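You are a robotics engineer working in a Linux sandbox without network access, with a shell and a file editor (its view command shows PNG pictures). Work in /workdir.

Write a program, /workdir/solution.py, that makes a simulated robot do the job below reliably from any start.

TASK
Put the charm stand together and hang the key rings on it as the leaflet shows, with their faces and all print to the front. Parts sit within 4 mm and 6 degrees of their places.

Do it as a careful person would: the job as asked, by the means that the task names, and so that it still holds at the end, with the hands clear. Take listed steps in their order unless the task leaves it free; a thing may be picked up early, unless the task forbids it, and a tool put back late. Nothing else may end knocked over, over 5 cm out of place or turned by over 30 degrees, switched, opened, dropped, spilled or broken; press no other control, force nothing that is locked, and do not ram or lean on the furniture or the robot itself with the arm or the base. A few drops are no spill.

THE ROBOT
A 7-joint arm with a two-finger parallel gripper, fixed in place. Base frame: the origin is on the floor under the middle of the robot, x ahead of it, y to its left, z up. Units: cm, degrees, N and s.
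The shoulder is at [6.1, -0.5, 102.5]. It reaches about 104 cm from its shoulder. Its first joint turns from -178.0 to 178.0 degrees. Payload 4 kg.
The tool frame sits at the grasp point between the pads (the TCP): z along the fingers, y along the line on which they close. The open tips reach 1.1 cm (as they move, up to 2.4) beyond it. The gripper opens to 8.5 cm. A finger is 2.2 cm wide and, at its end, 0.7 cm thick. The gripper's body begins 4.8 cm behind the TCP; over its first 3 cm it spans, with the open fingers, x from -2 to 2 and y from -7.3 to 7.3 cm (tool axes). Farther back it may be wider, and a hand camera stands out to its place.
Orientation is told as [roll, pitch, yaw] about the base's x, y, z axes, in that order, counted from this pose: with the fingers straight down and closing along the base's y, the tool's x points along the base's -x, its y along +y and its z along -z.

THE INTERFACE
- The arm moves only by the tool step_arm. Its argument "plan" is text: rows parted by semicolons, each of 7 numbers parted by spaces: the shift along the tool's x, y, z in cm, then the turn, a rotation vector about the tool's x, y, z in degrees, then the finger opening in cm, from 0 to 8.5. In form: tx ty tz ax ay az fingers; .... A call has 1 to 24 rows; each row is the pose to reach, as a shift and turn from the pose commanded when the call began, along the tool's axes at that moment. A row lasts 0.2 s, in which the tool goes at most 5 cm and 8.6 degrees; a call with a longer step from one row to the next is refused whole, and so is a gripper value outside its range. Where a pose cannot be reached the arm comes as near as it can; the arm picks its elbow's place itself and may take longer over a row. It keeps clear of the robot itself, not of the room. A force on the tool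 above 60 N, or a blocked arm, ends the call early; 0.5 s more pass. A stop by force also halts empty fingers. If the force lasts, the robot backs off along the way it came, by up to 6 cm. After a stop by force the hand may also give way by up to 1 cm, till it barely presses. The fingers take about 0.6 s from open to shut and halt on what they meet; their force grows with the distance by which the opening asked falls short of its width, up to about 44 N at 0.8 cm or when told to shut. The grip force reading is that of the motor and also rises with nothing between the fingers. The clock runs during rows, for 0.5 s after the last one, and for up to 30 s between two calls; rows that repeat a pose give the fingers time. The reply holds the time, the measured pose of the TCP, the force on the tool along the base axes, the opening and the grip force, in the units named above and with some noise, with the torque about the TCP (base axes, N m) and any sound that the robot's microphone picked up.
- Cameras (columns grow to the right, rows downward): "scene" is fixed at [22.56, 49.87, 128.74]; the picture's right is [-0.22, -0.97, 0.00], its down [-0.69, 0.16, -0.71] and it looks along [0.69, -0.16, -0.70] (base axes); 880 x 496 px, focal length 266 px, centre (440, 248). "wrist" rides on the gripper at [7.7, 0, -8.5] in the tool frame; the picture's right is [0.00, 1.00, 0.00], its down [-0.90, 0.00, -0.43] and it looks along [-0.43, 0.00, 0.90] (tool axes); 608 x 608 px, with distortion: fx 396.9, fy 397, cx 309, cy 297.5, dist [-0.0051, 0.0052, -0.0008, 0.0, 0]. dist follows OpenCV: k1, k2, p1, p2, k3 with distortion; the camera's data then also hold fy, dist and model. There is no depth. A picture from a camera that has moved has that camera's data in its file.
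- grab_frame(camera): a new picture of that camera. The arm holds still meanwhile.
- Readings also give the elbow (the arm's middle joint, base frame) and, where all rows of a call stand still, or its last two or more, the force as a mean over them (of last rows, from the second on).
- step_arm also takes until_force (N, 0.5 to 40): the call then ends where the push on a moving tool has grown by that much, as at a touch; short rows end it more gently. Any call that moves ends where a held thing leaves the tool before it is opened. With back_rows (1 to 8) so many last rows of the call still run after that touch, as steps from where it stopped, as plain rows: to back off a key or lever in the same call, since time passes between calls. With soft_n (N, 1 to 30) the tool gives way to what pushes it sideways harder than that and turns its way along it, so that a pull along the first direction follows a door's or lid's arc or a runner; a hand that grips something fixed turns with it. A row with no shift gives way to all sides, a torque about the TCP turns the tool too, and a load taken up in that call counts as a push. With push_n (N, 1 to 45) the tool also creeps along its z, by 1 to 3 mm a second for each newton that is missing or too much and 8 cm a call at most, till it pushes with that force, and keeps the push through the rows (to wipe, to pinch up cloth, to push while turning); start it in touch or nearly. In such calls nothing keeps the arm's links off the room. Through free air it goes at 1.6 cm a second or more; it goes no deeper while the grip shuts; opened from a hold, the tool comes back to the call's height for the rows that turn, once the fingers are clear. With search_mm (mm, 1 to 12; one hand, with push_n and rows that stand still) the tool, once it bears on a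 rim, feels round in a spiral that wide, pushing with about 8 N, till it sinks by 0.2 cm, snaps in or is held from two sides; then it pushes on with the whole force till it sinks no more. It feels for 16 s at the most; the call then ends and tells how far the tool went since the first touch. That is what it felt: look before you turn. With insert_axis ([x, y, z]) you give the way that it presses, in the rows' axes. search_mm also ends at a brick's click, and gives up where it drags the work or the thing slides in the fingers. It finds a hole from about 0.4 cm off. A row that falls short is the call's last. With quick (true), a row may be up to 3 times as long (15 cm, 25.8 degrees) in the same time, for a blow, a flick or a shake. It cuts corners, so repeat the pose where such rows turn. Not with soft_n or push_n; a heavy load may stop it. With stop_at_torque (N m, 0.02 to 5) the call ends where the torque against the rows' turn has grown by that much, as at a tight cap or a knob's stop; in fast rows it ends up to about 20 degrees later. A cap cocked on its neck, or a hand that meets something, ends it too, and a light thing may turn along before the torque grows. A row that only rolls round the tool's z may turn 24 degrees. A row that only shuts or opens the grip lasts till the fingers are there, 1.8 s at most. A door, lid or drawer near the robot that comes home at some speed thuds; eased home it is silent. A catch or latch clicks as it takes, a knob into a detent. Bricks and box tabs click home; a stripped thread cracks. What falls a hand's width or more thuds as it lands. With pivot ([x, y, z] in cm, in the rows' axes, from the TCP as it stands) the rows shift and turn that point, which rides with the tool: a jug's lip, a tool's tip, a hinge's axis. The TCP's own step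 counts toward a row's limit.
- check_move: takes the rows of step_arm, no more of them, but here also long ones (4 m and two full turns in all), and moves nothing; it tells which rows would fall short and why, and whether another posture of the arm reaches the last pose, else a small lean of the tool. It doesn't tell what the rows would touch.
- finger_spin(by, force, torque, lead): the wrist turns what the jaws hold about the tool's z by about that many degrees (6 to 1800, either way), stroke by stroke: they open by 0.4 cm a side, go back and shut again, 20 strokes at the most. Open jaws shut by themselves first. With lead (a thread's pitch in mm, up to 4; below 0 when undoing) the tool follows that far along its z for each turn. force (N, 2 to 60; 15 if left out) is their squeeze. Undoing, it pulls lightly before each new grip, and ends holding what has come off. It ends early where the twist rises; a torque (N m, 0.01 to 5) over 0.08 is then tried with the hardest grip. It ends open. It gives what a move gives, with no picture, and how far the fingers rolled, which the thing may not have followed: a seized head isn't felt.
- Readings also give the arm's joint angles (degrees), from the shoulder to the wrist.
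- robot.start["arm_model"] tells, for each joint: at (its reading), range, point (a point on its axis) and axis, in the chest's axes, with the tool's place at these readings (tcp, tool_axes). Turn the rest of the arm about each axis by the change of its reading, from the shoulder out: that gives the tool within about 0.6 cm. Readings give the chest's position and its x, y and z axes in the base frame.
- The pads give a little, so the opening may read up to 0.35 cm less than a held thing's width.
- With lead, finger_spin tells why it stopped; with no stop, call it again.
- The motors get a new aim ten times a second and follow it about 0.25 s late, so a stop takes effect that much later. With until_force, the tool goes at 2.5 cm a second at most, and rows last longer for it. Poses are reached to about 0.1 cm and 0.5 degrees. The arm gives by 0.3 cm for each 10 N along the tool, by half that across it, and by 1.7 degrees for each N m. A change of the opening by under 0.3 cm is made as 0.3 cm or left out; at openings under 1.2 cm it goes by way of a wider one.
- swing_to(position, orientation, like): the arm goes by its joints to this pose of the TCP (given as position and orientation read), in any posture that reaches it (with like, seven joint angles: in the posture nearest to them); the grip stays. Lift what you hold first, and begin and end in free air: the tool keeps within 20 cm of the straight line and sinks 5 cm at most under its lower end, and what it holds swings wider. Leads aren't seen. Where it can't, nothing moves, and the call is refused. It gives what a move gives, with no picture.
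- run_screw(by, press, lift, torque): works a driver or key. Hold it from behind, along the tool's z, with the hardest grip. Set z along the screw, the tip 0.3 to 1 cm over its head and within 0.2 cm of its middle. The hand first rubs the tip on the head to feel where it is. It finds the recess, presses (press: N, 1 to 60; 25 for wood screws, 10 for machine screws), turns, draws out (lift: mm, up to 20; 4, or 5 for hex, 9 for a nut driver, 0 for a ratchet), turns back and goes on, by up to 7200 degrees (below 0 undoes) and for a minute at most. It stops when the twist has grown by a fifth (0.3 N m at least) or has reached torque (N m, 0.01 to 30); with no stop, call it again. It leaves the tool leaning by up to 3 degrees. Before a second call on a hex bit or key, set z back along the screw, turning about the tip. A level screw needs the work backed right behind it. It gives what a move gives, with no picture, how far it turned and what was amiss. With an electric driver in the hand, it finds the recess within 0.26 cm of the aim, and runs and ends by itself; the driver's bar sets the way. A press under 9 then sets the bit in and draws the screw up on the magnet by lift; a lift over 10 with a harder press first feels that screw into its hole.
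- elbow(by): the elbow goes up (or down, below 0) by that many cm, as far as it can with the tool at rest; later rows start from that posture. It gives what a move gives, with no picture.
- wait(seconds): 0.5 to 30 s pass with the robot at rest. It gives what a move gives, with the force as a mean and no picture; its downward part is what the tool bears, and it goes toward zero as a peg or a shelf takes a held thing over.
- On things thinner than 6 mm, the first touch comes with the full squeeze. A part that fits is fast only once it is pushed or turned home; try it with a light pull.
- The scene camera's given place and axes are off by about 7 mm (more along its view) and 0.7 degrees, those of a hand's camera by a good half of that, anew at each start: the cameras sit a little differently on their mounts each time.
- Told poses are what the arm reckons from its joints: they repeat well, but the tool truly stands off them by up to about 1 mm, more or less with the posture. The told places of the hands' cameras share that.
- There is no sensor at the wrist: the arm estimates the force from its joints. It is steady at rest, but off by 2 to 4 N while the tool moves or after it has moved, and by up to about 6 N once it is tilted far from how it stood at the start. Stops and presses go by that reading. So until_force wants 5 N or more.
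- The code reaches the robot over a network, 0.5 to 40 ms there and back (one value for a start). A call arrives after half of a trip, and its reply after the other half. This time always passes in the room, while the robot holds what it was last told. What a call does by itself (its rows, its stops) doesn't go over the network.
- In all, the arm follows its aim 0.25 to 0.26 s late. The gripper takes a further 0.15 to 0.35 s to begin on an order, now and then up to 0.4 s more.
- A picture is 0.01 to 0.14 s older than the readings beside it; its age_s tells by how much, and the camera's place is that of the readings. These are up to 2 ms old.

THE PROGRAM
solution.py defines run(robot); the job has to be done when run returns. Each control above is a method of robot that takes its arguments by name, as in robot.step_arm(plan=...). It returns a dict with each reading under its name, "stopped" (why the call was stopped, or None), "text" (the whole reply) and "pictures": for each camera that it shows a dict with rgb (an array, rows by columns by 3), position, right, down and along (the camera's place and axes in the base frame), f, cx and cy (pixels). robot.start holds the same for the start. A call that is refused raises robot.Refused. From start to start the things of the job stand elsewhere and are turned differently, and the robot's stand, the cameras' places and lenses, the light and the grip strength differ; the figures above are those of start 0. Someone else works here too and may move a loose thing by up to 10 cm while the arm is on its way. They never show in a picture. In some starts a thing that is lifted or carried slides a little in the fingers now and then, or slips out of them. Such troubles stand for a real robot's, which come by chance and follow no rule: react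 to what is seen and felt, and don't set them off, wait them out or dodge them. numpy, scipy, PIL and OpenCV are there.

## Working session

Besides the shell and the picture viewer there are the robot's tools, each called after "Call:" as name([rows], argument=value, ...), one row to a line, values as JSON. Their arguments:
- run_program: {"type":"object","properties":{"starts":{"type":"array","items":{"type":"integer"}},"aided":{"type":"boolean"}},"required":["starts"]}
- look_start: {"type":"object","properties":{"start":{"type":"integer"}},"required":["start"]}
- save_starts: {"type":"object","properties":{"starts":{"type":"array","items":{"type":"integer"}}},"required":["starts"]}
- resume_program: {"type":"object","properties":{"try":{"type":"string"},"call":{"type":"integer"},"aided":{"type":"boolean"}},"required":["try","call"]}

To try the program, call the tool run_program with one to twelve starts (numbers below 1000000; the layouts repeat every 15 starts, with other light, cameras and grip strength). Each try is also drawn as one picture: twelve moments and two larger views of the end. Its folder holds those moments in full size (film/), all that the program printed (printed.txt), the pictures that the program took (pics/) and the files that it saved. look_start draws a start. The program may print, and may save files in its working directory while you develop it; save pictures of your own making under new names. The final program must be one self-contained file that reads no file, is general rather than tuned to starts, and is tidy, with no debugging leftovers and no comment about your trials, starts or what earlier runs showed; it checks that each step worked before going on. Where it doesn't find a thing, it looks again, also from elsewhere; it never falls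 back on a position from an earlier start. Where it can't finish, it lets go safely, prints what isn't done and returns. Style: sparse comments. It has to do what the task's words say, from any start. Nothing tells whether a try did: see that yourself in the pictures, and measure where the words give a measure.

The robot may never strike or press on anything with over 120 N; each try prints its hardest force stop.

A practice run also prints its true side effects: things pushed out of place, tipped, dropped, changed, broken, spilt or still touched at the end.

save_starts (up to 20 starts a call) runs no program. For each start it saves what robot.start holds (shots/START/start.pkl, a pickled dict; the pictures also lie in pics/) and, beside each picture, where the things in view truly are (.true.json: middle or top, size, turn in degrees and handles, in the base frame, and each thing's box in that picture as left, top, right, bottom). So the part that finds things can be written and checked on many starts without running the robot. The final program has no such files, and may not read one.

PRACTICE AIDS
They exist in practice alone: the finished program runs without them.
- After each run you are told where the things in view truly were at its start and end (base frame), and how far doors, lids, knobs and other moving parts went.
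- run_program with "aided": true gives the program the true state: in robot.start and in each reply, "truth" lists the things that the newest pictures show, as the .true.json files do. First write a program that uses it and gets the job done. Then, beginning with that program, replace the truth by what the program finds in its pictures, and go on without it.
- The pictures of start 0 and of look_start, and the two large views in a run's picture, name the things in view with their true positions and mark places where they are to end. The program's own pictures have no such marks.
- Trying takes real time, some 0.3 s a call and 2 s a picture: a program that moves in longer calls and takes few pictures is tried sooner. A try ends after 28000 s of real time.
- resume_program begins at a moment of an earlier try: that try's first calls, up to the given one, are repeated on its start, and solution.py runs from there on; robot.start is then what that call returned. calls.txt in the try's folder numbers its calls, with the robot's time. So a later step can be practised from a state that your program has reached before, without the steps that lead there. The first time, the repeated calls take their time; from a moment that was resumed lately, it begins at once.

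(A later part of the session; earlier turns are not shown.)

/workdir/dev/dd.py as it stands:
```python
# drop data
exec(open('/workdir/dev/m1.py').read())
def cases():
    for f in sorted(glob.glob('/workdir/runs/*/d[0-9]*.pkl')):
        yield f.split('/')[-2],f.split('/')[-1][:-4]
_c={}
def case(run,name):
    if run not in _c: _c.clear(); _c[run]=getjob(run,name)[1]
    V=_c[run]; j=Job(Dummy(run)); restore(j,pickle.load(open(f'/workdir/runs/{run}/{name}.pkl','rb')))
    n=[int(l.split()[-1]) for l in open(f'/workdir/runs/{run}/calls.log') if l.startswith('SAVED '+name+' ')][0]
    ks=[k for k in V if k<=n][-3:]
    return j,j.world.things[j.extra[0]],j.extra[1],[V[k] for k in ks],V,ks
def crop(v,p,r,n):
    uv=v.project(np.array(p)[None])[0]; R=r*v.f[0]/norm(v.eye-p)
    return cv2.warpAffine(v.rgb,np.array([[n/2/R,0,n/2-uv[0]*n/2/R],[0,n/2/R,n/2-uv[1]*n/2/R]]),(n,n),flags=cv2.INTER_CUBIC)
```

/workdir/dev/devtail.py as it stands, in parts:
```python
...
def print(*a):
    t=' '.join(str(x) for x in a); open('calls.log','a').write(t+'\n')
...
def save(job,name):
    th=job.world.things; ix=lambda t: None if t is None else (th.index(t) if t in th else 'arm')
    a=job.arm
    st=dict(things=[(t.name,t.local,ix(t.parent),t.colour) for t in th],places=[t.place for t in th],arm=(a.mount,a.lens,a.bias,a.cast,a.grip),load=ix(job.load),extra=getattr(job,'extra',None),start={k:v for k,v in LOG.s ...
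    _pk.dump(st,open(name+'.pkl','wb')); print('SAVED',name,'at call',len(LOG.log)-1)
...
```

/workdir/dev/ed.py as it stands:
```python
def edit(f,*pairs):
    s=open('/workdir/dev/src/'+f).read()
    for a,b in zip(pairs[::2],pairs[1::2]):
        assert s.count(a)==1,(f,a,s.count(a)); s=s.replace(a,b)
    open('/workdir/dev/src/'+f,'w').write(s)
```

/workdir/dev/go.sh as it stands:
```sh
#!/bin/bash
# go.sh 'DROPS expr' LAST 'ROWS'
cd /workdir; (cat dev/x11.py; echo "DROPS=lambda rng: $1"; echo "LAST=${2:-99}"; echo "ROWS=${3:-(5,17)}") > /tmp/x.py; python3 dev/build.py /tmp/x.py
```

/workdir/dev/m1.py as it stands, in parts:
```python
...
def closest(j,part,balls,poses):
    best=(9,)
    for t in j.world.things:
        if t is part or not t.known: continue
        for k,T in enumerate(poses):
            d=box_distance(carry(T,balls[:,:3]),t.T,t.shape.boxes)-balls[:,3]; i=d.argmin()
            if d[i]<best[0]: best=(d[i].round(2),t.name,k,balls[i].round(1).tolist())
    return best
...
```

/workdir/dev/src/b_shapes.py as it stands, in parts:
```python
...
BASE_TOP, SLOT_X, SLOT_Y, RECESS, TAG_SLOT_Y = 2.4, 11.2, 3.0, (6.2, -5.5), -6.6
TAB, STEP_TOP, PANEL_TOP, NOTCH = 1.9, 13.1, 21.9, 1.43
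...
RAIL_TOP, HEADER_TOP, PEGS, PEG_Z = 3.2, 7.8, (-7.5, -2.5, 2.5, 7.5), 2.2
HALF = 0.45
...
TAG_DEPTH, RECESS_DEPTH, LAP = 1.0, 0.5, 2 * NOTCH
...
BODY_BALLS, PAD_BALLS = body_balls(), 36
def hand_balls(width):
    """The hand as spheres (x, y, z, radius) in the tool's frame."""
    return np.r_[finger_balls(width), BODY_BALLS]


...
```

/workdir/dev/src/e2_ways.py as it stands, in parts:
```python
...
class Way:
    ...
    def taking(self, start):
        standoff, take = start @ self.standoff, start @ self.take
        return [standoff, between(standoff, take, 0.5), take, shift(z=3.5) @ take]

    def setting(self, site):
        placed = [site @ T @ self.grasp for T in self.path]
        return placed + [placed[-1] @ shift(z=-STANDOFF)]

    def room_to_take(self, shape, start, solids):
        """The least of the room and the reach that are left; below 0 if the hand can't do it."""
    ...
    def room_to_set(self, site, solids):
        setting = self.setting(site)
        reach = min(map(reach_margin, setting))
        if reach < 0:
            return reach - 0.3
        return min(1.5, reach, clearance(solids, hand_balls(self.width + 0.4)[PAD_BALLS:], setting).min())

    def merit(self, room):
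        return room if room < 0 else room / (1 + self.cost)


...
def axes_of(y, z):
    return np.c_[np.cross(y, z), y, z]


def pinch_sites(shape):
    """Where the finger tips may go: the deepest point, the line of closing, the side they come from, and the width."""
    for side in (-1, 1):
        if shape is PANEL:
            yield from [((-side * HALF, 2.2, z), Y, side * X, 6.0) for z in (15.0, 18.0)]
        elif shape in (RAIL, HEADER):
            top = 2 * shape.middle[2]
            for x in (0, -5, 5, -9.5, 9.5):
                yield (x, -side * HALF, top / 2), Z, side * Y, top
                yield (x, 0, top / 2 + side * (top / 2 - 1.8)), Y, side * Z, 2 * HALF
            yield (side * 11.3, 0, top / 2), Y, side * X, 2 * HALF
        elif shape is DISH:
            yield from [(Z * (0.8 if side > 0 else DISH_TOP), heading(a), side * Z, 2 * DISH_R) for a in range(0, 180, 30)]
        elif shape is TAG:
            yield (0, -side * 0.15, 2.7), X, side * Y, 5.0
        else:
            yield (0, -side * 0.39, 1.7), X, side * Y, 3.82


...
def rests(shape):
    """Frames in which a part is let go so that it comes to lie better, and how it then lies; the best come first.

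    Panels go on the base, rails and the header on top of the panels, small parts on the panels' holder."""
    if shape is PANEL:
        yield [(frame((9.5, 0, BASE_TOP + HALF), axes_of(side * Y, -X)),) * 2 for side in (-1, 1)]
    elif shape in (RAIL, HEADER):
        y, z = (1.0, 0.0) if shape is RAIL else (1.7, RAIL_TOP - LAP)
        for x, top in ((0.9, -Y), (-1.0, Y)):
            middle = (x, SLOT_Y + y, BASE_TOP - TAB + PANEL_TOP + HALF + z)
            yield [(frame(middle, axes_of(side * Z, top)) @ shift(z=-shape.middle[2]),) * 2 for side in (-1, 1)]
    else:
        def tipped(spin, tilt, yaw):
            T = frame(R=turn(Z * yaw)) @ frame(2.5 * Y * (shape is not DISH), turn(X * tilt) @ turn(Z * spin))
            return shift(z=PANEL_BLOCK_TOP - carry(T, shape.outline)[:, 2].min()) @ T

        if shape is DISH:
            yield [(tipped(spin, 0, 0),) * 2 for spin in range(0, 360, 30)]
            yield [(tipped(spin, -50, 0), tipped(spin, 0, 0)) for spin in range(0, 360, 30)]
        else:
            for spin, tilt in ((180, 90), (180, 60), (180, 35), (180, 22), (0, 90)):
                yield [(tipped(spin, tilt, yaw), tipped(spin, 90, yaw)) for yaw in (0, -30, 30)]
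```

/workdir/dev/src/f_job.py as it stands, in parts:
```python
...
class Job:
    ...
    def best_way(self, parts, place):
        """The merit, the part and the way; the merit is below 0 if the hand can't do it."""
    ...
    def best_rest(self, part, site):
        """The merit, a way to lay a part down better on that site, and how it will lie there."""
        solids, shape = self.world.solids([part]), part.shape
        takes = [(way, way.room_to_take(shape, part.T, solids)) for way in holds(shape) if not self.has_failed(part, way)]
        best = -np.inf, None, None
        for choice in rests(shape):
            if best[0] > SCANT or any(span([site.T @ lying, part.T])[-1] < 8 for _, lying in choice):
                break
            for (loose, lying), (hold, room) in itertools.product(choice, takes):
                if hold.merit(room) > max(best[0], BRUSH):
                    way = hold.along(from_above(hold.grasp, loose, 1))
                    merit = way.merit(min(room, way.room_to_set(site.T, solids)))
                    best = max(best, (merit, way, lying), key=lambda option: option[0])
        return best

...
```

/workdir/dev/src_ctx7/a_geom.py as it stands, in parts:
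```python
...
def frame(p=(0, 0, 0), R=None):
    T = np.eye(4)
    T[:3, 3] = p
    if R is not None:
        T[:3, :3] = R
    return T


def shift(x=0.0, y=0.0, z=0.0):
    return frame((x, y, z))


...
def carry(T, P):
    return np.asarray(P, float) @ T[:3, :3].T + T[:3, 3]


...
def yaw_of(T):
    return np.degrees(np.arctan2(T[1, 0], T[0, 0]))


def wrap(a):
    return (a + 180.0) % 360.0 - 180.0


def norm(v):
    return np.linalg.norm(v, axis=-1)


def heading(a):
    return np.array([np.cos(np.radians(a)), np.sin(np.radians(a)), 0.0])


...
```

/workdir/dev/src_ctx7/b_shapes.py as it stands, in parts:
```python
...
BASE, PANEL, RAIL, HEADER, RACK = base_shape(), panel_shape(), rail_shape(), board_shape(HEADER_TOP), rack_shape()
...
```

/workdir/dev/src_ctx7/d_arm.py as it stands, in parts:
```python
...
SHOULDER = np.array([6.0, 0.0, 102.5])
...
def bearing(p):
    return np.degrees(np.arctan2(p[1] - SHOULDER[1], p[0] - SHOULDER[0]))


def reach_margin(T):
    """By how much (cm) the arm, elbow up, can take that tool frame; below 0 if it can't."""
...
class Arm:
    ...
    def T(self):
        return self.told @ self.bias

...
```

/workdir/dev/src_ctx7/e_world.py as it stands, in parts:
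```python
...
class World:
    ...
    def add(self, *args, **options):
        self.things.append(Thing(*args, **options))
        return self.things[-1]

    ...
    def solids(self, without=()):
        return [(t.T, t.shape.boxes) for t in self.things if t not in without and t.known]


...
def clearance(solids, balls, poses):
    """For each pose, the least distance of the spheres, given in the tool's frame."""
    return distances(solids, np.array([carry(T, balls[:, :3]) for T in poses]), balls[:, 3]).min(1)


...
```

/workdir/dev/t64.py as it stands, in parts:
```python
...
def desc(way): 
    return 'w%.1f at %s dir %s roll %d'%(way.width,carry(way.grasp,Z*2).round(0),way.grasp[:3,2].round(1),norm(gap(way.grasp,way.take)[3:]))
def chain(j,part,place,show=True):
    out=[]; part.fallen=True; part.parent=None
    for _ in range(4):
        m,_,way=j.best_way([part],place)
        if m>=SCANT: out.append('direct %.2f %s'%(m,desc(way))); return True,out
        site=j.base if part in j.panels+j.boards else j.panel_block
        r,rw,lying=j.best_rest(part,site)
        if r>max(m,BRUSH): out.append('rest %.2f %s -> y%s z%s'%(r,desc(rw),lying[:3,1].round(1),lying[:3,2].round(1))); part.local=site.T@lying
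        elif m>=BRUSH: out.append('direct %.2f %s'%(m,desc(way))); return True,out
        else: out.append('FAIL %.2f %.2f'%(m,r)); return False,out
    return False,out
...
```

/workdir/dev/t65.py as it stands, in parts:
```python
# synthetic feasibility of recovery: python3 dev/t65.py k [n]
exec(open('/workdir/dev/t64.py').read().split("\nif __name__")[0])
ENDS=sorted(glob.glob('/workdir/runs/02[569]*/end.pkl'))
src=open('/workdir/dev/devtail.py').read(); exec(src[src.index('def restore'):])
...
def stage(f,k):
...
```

```bash
cd /workdir && (python3 dev/t65.py 1 3 > /tmp/o2 & python3 dev/t65.py 5 2 > /tmp/o3; wait); cat /tmp/o2 /tmp/o3 | cut -c1-200; python3 dev/t51.py d0 d1 d4 2>&1 | grep -v fallen
```

```text
11 [10. -1.  1.] x [ 0.1 -0.1  1. ] y [0.4 0.9 0. ] z [-0.9  0.4  0.1] FAIL -0.95 -inf
11 [-2. -0.  2.] x [ 0. -0. -1.] y [-0.1  1.   0. ] z [1.  0.1 0. ] FAIL -5.26 -inf
11 [14. -3.  1.] x [ 0.1  0.  -1. ] y [-0.  1.  0.] z [1.  0.  0.1] FAIL -11.29 -inf
10 [2. 5. 2.] x [0. 0. 1.] y [-0.5  0.9 -0. ] z [-0.9 -0.5  0. ] FAIL -3.39 -inf
10 [-3. -1.  3.] x [ 0.1  0.1 -1. ] y [-0.5  0.9 -0. ] z [0.9 0.4 0.1] FAIL -0.83 -inf
10 [-7.  0.  2.] x [0. 0. 1.] y [-0.4  0.9 -0. ] z [-0.9 -0.4  0. ] FAIL -10.26 -inf
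11 [-5.  1.  3.] x [0.1 0.  1. ] y [-0.2  1.  -0. ] z [-1.  -0.2  0.1] FAIL -9.36 -inf
11 [-2. -2.  3.] x [0.1 0.  1. ] y [-0.  1.  0.] z [-1.  -0.   0.1] FAIL -7.60 -inf
11 [14. -2.  2.] x [0.1 0.1 1. ] y [-0.6  0.8 -0. ] z [-0.8 -0.6  0.1] rest 0.49 w6.0 at [ 0.  2. 14.] dir [-0.6  0.  -0.8] roll 0 -> y[0. 1. 0.] z[-1. -0. -0.] | FAIL -0.42 -inf
12 [-0.  1.  2.] x [0.1 0.  1. ] y [-0.3  0.9 -0. ] z [-0.9 -0.3  0.1] rest 0.59 w6.0 at [-0.  2. 15.] dir [-0.9  0.  -0.4] roll 0 -> y[0. 1. 0.] z[-1. -0. -0.] | FAIL -0.40 -inf
12 [-2. -3.  3.] x [ 0.1 -0.   1. ] y [ 0.2  1.  -0. ] z [-1.   0.2  0.1] rest 0.59 w6.0 at [-0.  2. 15.] dir [-0.9  0.  -0.4] roll 0 -> y[0. 1. 0.] z[-1. -0. -0.] | FAIL -0.40 -inf
12 [13. -1.  2.] x [ 0.1 -0.   1. ] y [0.3 1.  0. ] z [-1.   0.3  0.1] FAIL -3.48 -inf
13 [8. 3. 0.] x [ 0. -0.  1.] y [ 0.5  0.9 -0. ] z [-0.9  0.5  0. ] FAIL -8.25 -inf
13 [1. 3. 2.] x [ 0.  0. -1.] y [ 0.1  1.  -0. ] z [ 1.  -0.1  0. ] FAIL -3.65 -2.22
13 [2. 0. 3.] x [0.1 0.1 1. ] y [-0.4  0.9 -0. ] z [-0.9 -0.4  0.1] rest 0.59 w6.0 at [-0.  2. 15.] dir [-0.9  0.  -0.4] roll 0 -> y[0. 1. 0.] z[-1. -0. -0.] | FAIL -0.51 -inf
14 [ 2. -3.  3.] x [ 0.1 -0.1  1. ] y [ 0.5  0.9 -0. ] z [-0.9  0.5  0.1] FAIL -5.23 -inf
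14 [-6.  1.  3.] x [ 0.1 -0.  -1. ] y [ 0.4  0.9 -0. ] z [ 0.9 -0.4  0.1] FAIL -6.96 -inf
14 [13.  4.  1.] x [0.1 0.1 1. ] y [-0.4  0.9  0. ] z [-0.9 -0.4  0.1] rest 0.52 w6.0 at [ 0.  2. 14.] dir [-0.7  0.  -0.7] roll 0 -> y[0. 1. 0.] z[-1. -0. -0.] | FAIL -5.67 -inf
0 [-0.  2.  3.] x [ 0.1 -0.1  1. ] y [ 0.4  0.9 -0. ] z [-0.9  0.4  0.1] FAIL -3.70 -inf
0 [ 0. -4.  2.] x [ 0. -0.  1.] y [ 0.  1. -0.] z [-1.  0.  0.] FAIL -2.81 -inf
0 [10. -6.  1.] x [ 0.1 -0.   1. ] y [ 0.1  1.  -0. ] z [-1.   0.1  0.1] FAIL -3.76 -inf
1 [-9.  1.  2.] x [ 0. -0.  1.] y [0.2 1.  0. ] z [-1.   0.2  0. ] rest 0.63 w6.0 at [-0.  2. 15.] dir [-1.   0.  -0.3] roll 0 -> y[0. 1. 0.] z[-1. -0. -0.] | FAIL -0.41 -inf
1 [-9.  2.  4.] x [ 0.1 -0.1  1. ] y [0.4 0.9 0. ] z [-0.9  0.4  0.1] FAIL -2.87 -inf
1 [ 2. -5.  2.] x [ 0. -0.  1.] y [0.2 1.  0. ] z [-1.   0.2  0. ] rest 0.63 w6.0 at [-0.  2. 15.] dir [-1.   0.  -0.3] roll 0 -> y[0. 1. 0.] z[-1. -0. -0.] | FAIL -0.41 -inf
2 [-5.  4.  2.] x [0. 0. 1.] y [0.2 1.  0. ] z [-1.   0.2  0. ] FAIL -7.30 -inf
3 [-8.  4.  2.] x [ 0. -0. -1.] y [0.3 0.9 0. ] z [ 0.9 -0.3  0. ] FAIL -4.12 -inf
3 [14. -4.  2.] x [ 0.1  0.1 -1. ] y [-0.5  0.8 -0. ] z [0.8 0.5 0.1] rest 0.51 w6.0 at [-0.  2. 18.] dir [0.8 0.  0.6] roll 0 -> y[-0. -1. -0.] z[-1. -0. -0.] | FAIL -21.52 -inf
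3 [-1. -3.  2.] x [ 0. -0. -1.] y [0.6 0.8 0. ] z [ 0.8 -0.6  0. ] FAIL -3.28 -inf
4 [-3. -1.  3.] x [ 0.1 -0.  -1. ] y [ 0.2  1.  -0. ] z [ 1.  -0.2  0.1] FAIL -9.85 -1.32
4 [ 8. -2.  2.] x [0.1 0.  1. ] y [-0.3  1.  -0. ] z [-1.  -0.3  0.1] rest 0.52 w6.0 at [ 0.  2. 14.] dir [-0.7  0.  -0.7] roll 0 -> y[0. 1. 0.] z[-1. -0. -0.] | FAIL -0.33 -inf
5 [9. 8. 2.] x [ 0.1 -0.1 -1. ] y [ 0.5  0.9 -0. ] z [ 0.9 -0.5  0.1] FAIL -9.26 -inf
5 [-1. -2.  3.] x [0.1 0.  1. ] y [-0.  1. -0.] z [-1.  -0.   0.1] rest 0.52 w6.0 at [ 0.  2. 14.] dir [-0.7  0.  -0.7] roll 0 -> y[0. 1. 0.] z[-1. -0. -0.] | FAIL -0.39 -inf
5 [ 2. -4.  2.] x [ 0.  0. -1.] y [-0.3  1.  -0. ] z [1.  0.3 0. ] FAIL -19.71 -12.92
6 [1. 2. 2.] x [ 0.  0. -1.] y [-0.3  1.  -0. ] z [1.  0.3 0. ] FAIL -9.25 -inf
6 [-3. -0.  3.] x [ 0.  -0.1  1. ] y [1.  0.3 0. ] z [-0.2  1.   0.1] FAIL -9.82 -13.10
6 [-9.  4.  4.] x [ 0.1 -0.  -1. ] y [ 0.1  1.  -0. ] z [ 1.  -0.1  0.1] FAIL -1.14 -inf
7 [ 2. -1.  2.] x [ 0.1 -0.1  1. ] y [0.5 0.9 0. ] z [-0.9  0.5  0.1] FAIL -5.80 -inf
7 [-7. -3.  3.] x [ 0.1  0.1 -1. ] y [-0.4  0.9  0. ] z [0.9 0.4 0.1] FAIL -5.72 -1.93
7 [2. 4. 2.] x [ 0.1 -0.   1. ] y [0.1 1.  0. ] z [-1.   0.1  0.1] FAIL -7.44 -inf
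8 [-8. -3.  2.] x [0. 0. 1.] y [-0.3  0.9  0. ] z [-0.9 -0.3  0. ] rest 0.48 w6.0 at [ 0.  2. 17.] dir [-0.7  0.  -0.7] roll 0 -> y[0. 1. 0.] z[-1. -0. -0.] | FAIL -0.44 -inf
8 [-3.  4.  2.] x [ 0.  0. -1.] y [-0.3  0.9  0. ] z [0.9 0.3 0. ] FAIL -12.35 -0.36
9 [-8. -2.  4.] x [0.1 0.  1. ] y [-0.3  1.   0. ] z [-1.  -0.3  0.1] rest 0.63 w6.0 at [-0.  2. 15.] dir [-1.   0.  -0.3] roll 0 -> y[0. 1. 0.] z[-1. -0. -0.] | FAIL -0.31 -inf
9 [14.  3.  2.] x [ 0.1 -0.1 -1. ] y [0.5 0.9 0. ] z [ 0.9 -0.4  0.1] FAIL -1.75 -inf
10 [2. 2. 4.] x [ 0.1  0.  -1. ] y [-0.1  1.   0. ] z [1.  0.1 0.1] FAIL -3.15 -inf
10 [-6.  3.  3.] x [ 0.1 -0.  -1. ] y [0.1 1.  0. ] z [ 1.  -0.1  0.1] FAIL -11.64 -inf
10 [1. 3. 2.] x [ 0.  0. -1.] y [-0.3  0.9 -0. ] z [0.9 0.3 0. ] FAIL -0.35 -inf
11 [-1. -0.  4.] x [ 0.1 -0.1 -1. ] y [ 0.5  0.9 -0. ] z [ 0.9 -0.5  0.1] FAIL -5.87 -inf
11 [-9. -0.  4.] x [ 0.1 -0.   1. ] y [ 0.2  1.  -0. ] z [-1.   0.2  0.1] FAIL -4.42 -inf
11 [ 2. -1.  3.] x [0.1 0.  1. ] y [-0.1  1.  -0. ] z [-1.  -0.1  0.1] FAIL -2.62 -inf
1 [((False, 1), 37), ((False, 2), 12), ((True, 2), 5)]
11 [3. 0. 1.] x [-0.7 -0.8  0. ] y [-0.8  0.7  0. ] z [-0.  0. -1.] FAIL -5.49 -0.30
10 [-5. -2.  1.] x [-0.1 -1.  -0. ] y [-1.   0.1  0. ] z [-0. -0. -1.] FAIL -1.26 -0.60
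10 [-9. -1.  1.] x [1. 0. 0.] y [ 0. -1.  0.] z [-0. -0. -1.] FAIL -1.62 -0.60
11 [-2. -1.  1.] x [-0.1 -1.   0. ] y [-1.   0.1  0. ] z [-0.  0. -1.] FAIL -1.70 -0.36
12 [-3. -4.  1.] x [-0.7  0.7 -0. ] y [0.7 0.7 0. ] z [ 0.  0. -1.] FAIL -2.74 -0.30
13 [-4. -1.  1.] x [-0.4 -0.9 -0. ] y [-0.9  0.4  0. ] z [-0.  0. -1.] FAIL -0.36 -0.48
13 [2. 1. 1.] x [0.7 0.8 0. ] y [ 0.8 -0.7  0. ] z [ 0. -0. -1.] FAIL -0.37 -0.55
14 [ 1. -1.  1.] x [-0.8 -0.6  0. ] y [-0.6  0.8  0. ] z [-0.  0. -1.] FAIL -15.58 -0.37
1 [-5. -3.  1.] x [-1.   0.3 -0. ] y [0.3 1.  0. ] z [ 0.  0. -1.] rest -0.22 w5.2 at [-0. -0.  1.] dir [-0.4 -0.6  0.7] roll 0 -> y[ 0.5 -0.9  0. ] z[0. 0. 1.] | FAIL -1.67 -inf
2 [-5.  7.  1.] x [-0.8  0.6  0. ] y [0.6 0.8 0. ] z [ 0.  0. -1.] FAIL -6.52 -0.86
2 [-1.  6.  1.] x [-0.9 -0.5  0. ] y [-0.5  0.9  0. ] z [-0.  0. -1.] FAIL -29.95 -0.48
3 [ 4. -2.  1.] x [-0.7 -0.7  0. ] y [-0.7  0.7  0. ] z [-0.  0. -1.] FAIL -1.18 -0.32
4 [2. 7. 1.] x [-1.  0. -0.] y [0. 1. 0.] z [-0.  0. -1.] FAIL -9.51 -0.65
4 [4. 0. 1.] x [ 1. -0.  0.] y [-0. -1.  0.] z [-0. -0. -1.] FAIL -0.44 -0.65
5 [ 1. -3.  1.] x [-1.  0. -0.] y [0. 1. 0.] z [ 0.  0. -1.] rest -0.25 w5.2 at [-0. -0.  1.] dir [-0.4 -0.6  0.7] roll 0 -> y[ 0.5 -0.9  0. ] z[0. 0. 1.] | FAIL -15.31 -inf
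7 [ 4. -1.  1.] x [ 0.3 -0.9 -0. ] y [-0.9 -0.3  0. ] z [-0. -0. -1.] FAIL -0.57 -1.97
7 [-5. -3.  1.] x [-1.  -0.2 -0. ] y [-0.2  1.   0. ] z [-0.  0. -1.] FAIL -19.55 -0.58
9 [5. 3. 1.] x [ 0.9  0.4 -0. ] y [ 0.4 -0.9  0. ] z [ 0. -0. -1.] FAIL -1.12 -0.38
5 [((False, 1), 16), ((False, 2), 2), ((True, 1), 17), ((True, 2), 1)]
128d0 side panel [ 5.9 12.2  1.3] tilt 96 front up 0.14 12
128d1 side panel [ 2.1 12.5  1.3] tilt 96 front up 0.14 12
128d4 header [-3.   4.4  1.1] tilt 90 front up 1.0 13
129d0 side panel [-8.2  1.2  1.2] tilt 84 front up -0.17 12
129d1 side panel [ 0.2 15.8  2. ] tilt 88 front up 0.43 11
129d4 header [ 0.  -3.8  1. ] tilt 90 front up -1.0 12
136d4 header [0.1 0.  3.4] tilt 1 front up -0.01 12
138d10 orange key ring [-10.1  -6.    3.2] tilt 0 front up 0.01 9
138d12 blue key ring [ 4.2 -1.7  1.6] tilt 89 front up -1.0 9
```

View /workdir/pics/a.png

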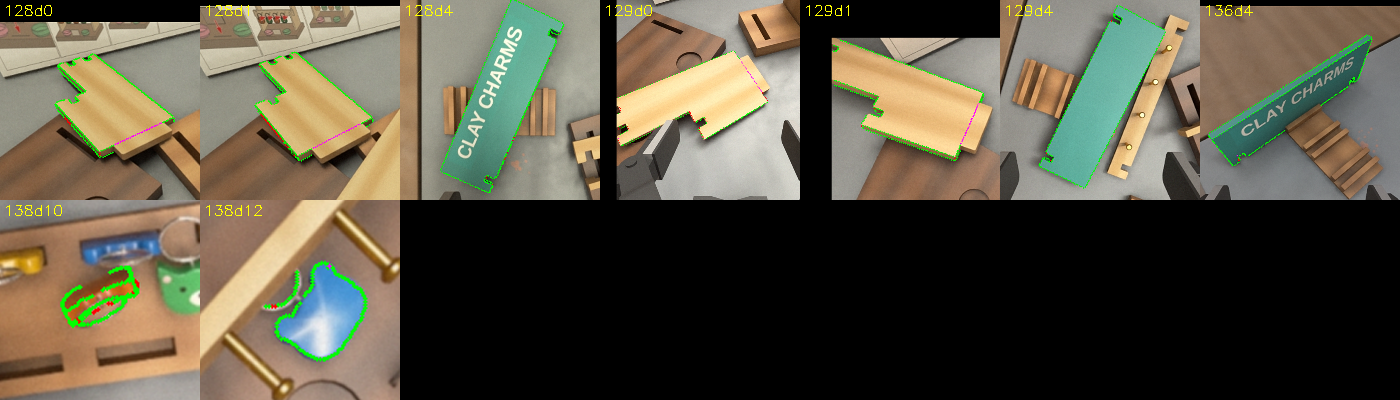

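```bash
cd /workdir && cat > dev/t66.py <<'EOF'
exec(open('/workdir/dev/t65.py').read().split("\nif __name__")[0])
pol=lambda p:'%d@%d'%(norm((p-SHOULDER)[:2]),bearing(p))
im=np.full((3*330,5*330,3),255,np.uint8); seen=set()
for f in ENDS:
    j,part,place,lay=stage(f,1)
    if lay in seen: continue
    seen.add(lay); B=j.base.T
    print(lay,'base',pol(B[:3,3]),'skew',round(wrap(yaw_of(B)+90-bearing(B[:3,3]))),'panels',pol(j.panel_block.T[:3,3]),round(wrap(yaw_of(j.panel_block.T)+90-bearing(j.panel_block.T[:3,3]))),'boards',pol(j.board_block.T[:3,3]),round(wrap(yaw_of(j.board_block.T)-bearing(j.board_block.T[:3,3]))))
    o=np.array([lay%5*330,lay//5*330]); px=lambda P:np.rint(o+np.c_[230-P[:,1]*2.7,325-P[:,0]*2.9]).astype(np.int32)
    cv2.polylines(im,[px(np.array([SHOULDER+71*heading(a) for a in range(-25,85,5)]))],False,(200,200,200))
    for t in j.world.things:
        if t.known:
            P=carry(t.T,t.shape.outline); cv2.polylines(im,[cv2.convexHull(px(P))],True,(255,0,0) if t in j.panels else (0,0,255) if t is j.base else (0,150,0) if t in j.parts else (0,0,0))
    cv2.putText(im,str(lay),tuple((o+(10,20)).tolist()),0,.6,(0,0,0))
Image.fromarray(im).save('pics/a.png')
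EOF
python3 dev/t66.py
```

```text
11 base 70@32 skew 42 panels 87@18 22 boards 58@58 -37
10 base 68@35 skew 42 panels 79@13 -1 boards 64@58 -16
12 base 69@36 skew 40 panels 74@14 49 boards 63@56 -9
13 base 65@24 skew 28 panels 72@3 45 boards 53@46 5
14 base 67@34 skew 116 panels 75@13 28 boards 51@60 -29
0 base 66@28 skew 30 panels 80@11 4 boards 56@55 -14
1 base 68@35 skew 42 panels 72@12 39 boards 47@63 -13
2 base 65@32 skew 35 panels 71@11 34 boards 63@56 -15
3 base 61@38 skew -72 panels 74@11 35 boards 53@62 -21
4 base 66@27 skew 38 panels 79@10 62 boards 49@51 -3
5 base 69@33 skew 42 panels 83@14 49 boards 56@59 -10
6 base 71@28 skew 51 panels 80@8 24 boards 53@53 -23
7 base 70@30 skew 45 panels 80@9 39 boards 53@56 -11
8 base 65@29 skew 31 panels 75@11 39 boards 68@53 -6
9 base 63@37 skew 49 panels 74@17 24 boards 56@66 -23
```

View /workdir/pics/a.png

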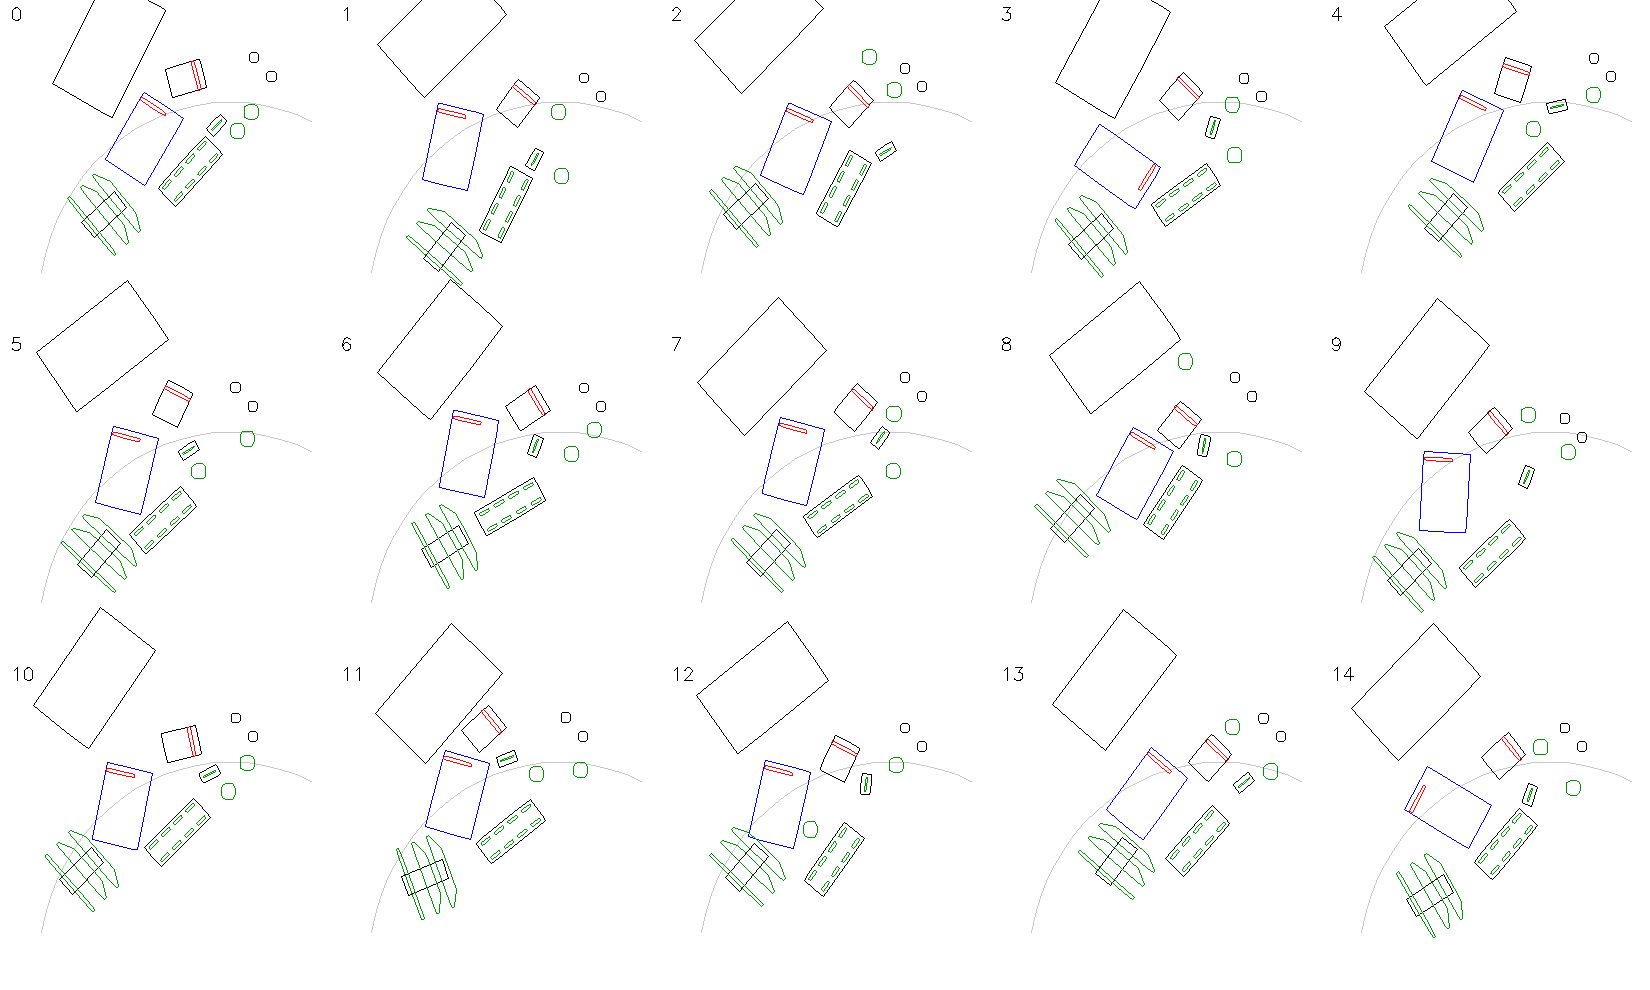

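```bash
cd /workdir
python3 - <<'EOF'
exec(open('dev/ed.py').read())
edit('e2_ways.py',"""            yield (side * 11.3, 0, top / 2), Y, side * X, 2 * HALF
""","""            yield from [((side * 11.3, 0, z), Y, side * X, 2 * HALF) for z in ((1.6,) if shape is RAIL else (1.2, 3.9, 6.6))]
""",
"""        y, z = (1.0, 0.0) if shape is RAIL else (1.7, RAIL_TOP - LAP)
        for x, top in ((0.9, -Y), (-1.0, Y)):
            middle = (x, SLOT_Y + y, BASE_TOP - TAB + PANEL_TOP + HALF + z)
            yield [(frame(middle, axes_of(side * Z, top)) @ shift(z=-shape.middle[2]),) * 2 for side in (-1, 1)]
""","""        y, z = (1.0, 0.0) if shape is RAIL else (1.7, RAIL_TOP - LAP)
        level = shift(0, SLOT_Y + y, BASE_TOP - TAB + PANEL_TOP + HALF + z)
        for top, offsets in ((-Y, (0.9, -1.0)), (Y, (-1.0,))):
            yield [(level @ frame(x * X, axes_of(side * Z, top)) @ shift(z=-shape.middle[2]),) * 2
                   for x in offsets for side in (-1, 1)]
""",
"""    def merit(self, room):""","""    def room_to_open(self, site, solids):
        return clearance(solids, hand_balls(self.opening)[:PAD_BALLS], self.setting(site)[-2:]).min() * 8 + 1

    def merit(self, room):""")
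edit('f_job.py',"merit = way.merit(min(room, way.room_to_set(site.T, solids)))","merit = way.merit(min(room, way.room_to_set(site.T, solids), way.room_to_open(site.T, solids)))")
EOF
sed -i "s|^ENDS=.*|ENDS=[f for f in sorted(glob.glob('/workdir/runs/02[569]*/end.pkl')) if '134' not in f and '138' not in f]|" dev/t65.py
sed -i "s|out.append('rest %.2f %s -> y%s z%s'%(r,desc(rw),|out.append('rest %.2f %s -> x%.0f y%s z%s'%(r,desc(rw),lying[0,3],|" dev/t64.py
(python3 dev/t65.py 4 4 > /tmp/o2 & python3 dev/t65.py 3 4 > /tmp/o3; wait); cat /tmp/o2 /tmp/o3 | cut -c1-290
```

```text
11 [-3. -5.  2.] x [1.  0.2 0. ] y [-0.  0. -1.] z [-0.2  1.  -0. ] rest 0.04 w7.8 at [-6.  0.  4.] dir [-0.5  0.9  0. ] roll 0 -> x-1 y[ 0.  0. -1.] z[ 0. -1.  0.] | FAIL -1.78 -inf
6 [ 3. -3.  2.] x [ 1.  -0.1  0. ] y [-0.  0. -1.] z [0.1 1.  0. ] rest 0.17 w7.8 at [-6.  0.  4.] dir [-0.5  0.9  0. ] roll 0 -> x-1 y[ 0.  0. -1.] z[ 0. -1.  0.] | FAIL -2.32 -inf
7 [-3. -2.  2.] x [ 1.  -0.1 -0. ] y [ 0.  0. -1.] z [0.1 1.  0. ] rest 0.67 w7.8 at [-1.  1.  4.] dir [-0.4  0.9  0. ] roll 0 -> x-1 y[ 0.  0. -1.] z[ 0. -1.  0.] | FAIL -1.45 -inf
7 [-1. -2.  2.] x [ 1.  -0.1 -0. ] y [ 0.  0. -1.] z [0.1 1.  0. ] rest 0.67 w7.8 at [-1.  1.  4.] dir [-0.4  0.9  0. ] roll 0 -> x-1 y[ 0.  0. -1.] z[ 0. -1.  0.] | FAIL -1.45 -inf
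4 [((False, 2), 4), ((True, 1), 31), ((True, 2), 25), ((True, 3), 4)]
3 [((True, 1), 32), ((True, 2), 13), ((True, 3), 19)]
```

```bash
cd /workdir && cat > dev/t67.py <<'EOF'
exec(open('/workdir/dev/t65.py').read().split("\nif __name__")[0])
for k in (2,3,4):
  for f in ENDS[:13]:
    j,part,place,lay=stage(f,k); part.fallen=True; part.parent=None; out=[]
    for _,lying in next(rests(part.shape)):
        part.local=j.base.T@lying; m,_,way=j.best_way([part],place)
        out.append('%.2f t%d'%(m,tilt_of(way.grasp)))
        if m<0 and k==4 and lay in(7,6):
            sol=j.world.solids([part]); tk=way.taking(part.T); print('     ',desc(way),round(way.room_to_take(part.shape,part.T,sol),1),round(way.room_to_set(j.base.T,sol),1),np.round([reach_margin(T) for T in tk],1),closest(j,part,hand_balls(way.opening)[:PAD_BALLS],tk)[:2])
    print(k,lay,out)
EOF
python3 dev/t67.py
```

```text
2 11 ['1.20 t18', '1.20 t18', '1.20 t18', '1.20 t18']
2 10 ['1.20 t18', '1.20 t18', '1.20 t18', '1.20 t18']
2 11 ['1.20 t18', '1.20 t18', '1.20 t18', '1.20 t18']
2 12 ['1.20 t18', '1.20 t18', '1.20 t18', '1.20 t18']
2 13 ['1.20 t18', '1.20 t18', '1.20 t18', '1.20 t18']
2 0 ['1.20 t18', '1.20 t18', '1.20 t18', '1.20 t18']
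2 1 ['1.20 t18', '1.20 t18', '1.20 t18', '1.20 t18']
2 2 ['1.20 t18', '1.20 t18', '1.20 t18', '1.20 t18']
2 4 ['1.20 t18', '1.20 t18', '1.20 t18', '1.20 t18']
2 5 ['1.20 t18', '1.20 t18', '1.20 t18', '1.20 t18']
2 6 ['1.20 t18', '1.20 t18', '1.20 t18', '1.20 t18']
2 7 ['1.20 t18', '1.20 t18', '1.20 t18', '1.20 t18']
2 8 ['1.20 t18', '1.20 t18', '1.20 t18', '1.20 t18']
3 11 ['0.36 t35', '1.30 t34', '0.60 t30', '1.30 t34']
3 10 ['1.43 t26', '1.43 t26', '1.43 t26', '1.43 t26']
3 11 ['0.03 t25', '1.30 t34', '0.87 t26', '1.30 t34']
3 12 ['0.74 t26', '1.30 t34', '1.24 t34', '1.30 t34']
3 13 ['1.30 t34', '1.30 t34', '1.30 t34', '1.30 t34']
3 0 ['1.30 t34', '1.30 t34', '1.30 t34', '1.30 t34']
3 1 ['1.43 t26', '1.43 t26', '1.43 t26', '1.43 t26']
3 2 ['1.43 t26', '1.43 t26', '1.43 t26', '1.43 t26']
3 4 ['1.43 t26', '1.43 t26', '1.43 t26', '1.43 t26']
3 5 ['1.43 t26', '1.43 t26', '1.43 t26', '1.43 t26']
3 6 ['-1.05 t15', '1.30 t34', '0.07 t30', '1.30 t34']
3 7 ['1.11 t26', '1.30 t34', '1.11 t26', '1.30 t34']
3 8 ['1.43 t26', '1.43 t26', '1.43 t26', '1.43 t26']
4 11 ['-2.12 t34', '0.27 t45', '-0.79 t34', '0.18 t45']
4 10 ['-0.39 t34', '0.43 t35', '0.43 t35', '0.22 t35']
4 11 ['-2.10 t35', '0.33 t35', '-1.78 t30', '0.18 t35']
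4 12 ['-0.49 t34', '0.29 t35', '-0.43 t34', '0.18 t35']
4 13 ['0.16 t45', '0.26 t45', '0.26 t45', '0.16 t45']
4 0 ['0.20 t45', '0.27 t45', '0.27 t45', '0.18 t45']
4 1 ['-0.36 t25', '0.45 t35', '0.43 t35', '0.22 t35']
4 2 ['0.27 t35', '0.45 t35', '0.43 t35', '0.22 t35']
4 4 ['0.27 t35', '0.45 t35', '0.43 t35', '0.22 t35']
4 5 ['-1.03 t34', '0.36 t35', '0.17 t34', '0.18 t35']
      w0.9 at [0. 0. 7.] dir [ 0.4  0.  -0.9] roll 0 -3.2 -2.8 [-2.9 -2.  -1.2 -1. ] (np.float64(-0.27), 'rail')
      w0.9 at [5. 0. 7.] dir [ 0.6  0.  -0.8] roll 0 -2.3 -1.6 [-2.  -0.7  0.5  0.7] (np.float64(0.03), 'rail')
4 6 ['-3.21 t26', '0.43 t35', '-2.32 t35', '0.22 t35']
      w0.9 at [ 0. -0.  7.] dir [ 0.5 -0.  -0.9] roll 0 -1.1 -1.7 [-0.8  0.1  0.8  1. ] (np.float64(-0.19), 'rail')
      w0.9 at [-5.  0.  7.] dir [ 0.4  0.  -0.9] roll 0 -0.8 -1.4 [-0.5  0.2  0.7  0.8] (np.float64(0.03), 'rail')
4 7 ['-1.65 t30', '0.33 t35', '-1.45 t25', '0.18 t35']
4 8 ['0.22 t45', '0.27 t45', '0.27 t45', '0.18 t45']
```

```bash
cd /workdir && python3 - <<'EOF'
exec(open('dev/ed.py').read())
edit('e2_ways.py',"""        level = shift(0, SLOT_Y + y, BASE_TOP - TAB + PANEL_TOP + HALF + z)
        for top, offsets in ((-Y, (0.9, -1.0)), (Y, (-1.0,))):
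            yield [(level @ frame(x * X, axes_of(side * Z, top)) @ shift(z=-shape.middle[2]),) * 2
                   for x in offsets for side in (-1, 1)]
""","""        middle = (-1.0, SLOT_Y + y, BASE_TOP - TAB + PANEL_TOP + HALF + z)
        for back, top in ((Z, -Y), (-Z, -Y), (-Z, Y), (Z, Y)):
            yield [(frame(middle, axes_of(back, top)) @ shift(z=-shape.middle[2]),) * 2]
""")
EOF
(python3 dev/t65.py 4 4 > /tmp/o2 & python3 dev/t65.py 3 4 > /tmp/o3; wait); cat /tmp/o2 /tmp/o3 | cut -c1-390; dev/go.sh '(2,3,4)' 4
```

```text
4 [((True, 1), 31), ((True, 2), 25), ((True, 3), 8)]
3 [((True, 1), 32), ((True, 2), 13), ((True, 3), 19)]
```

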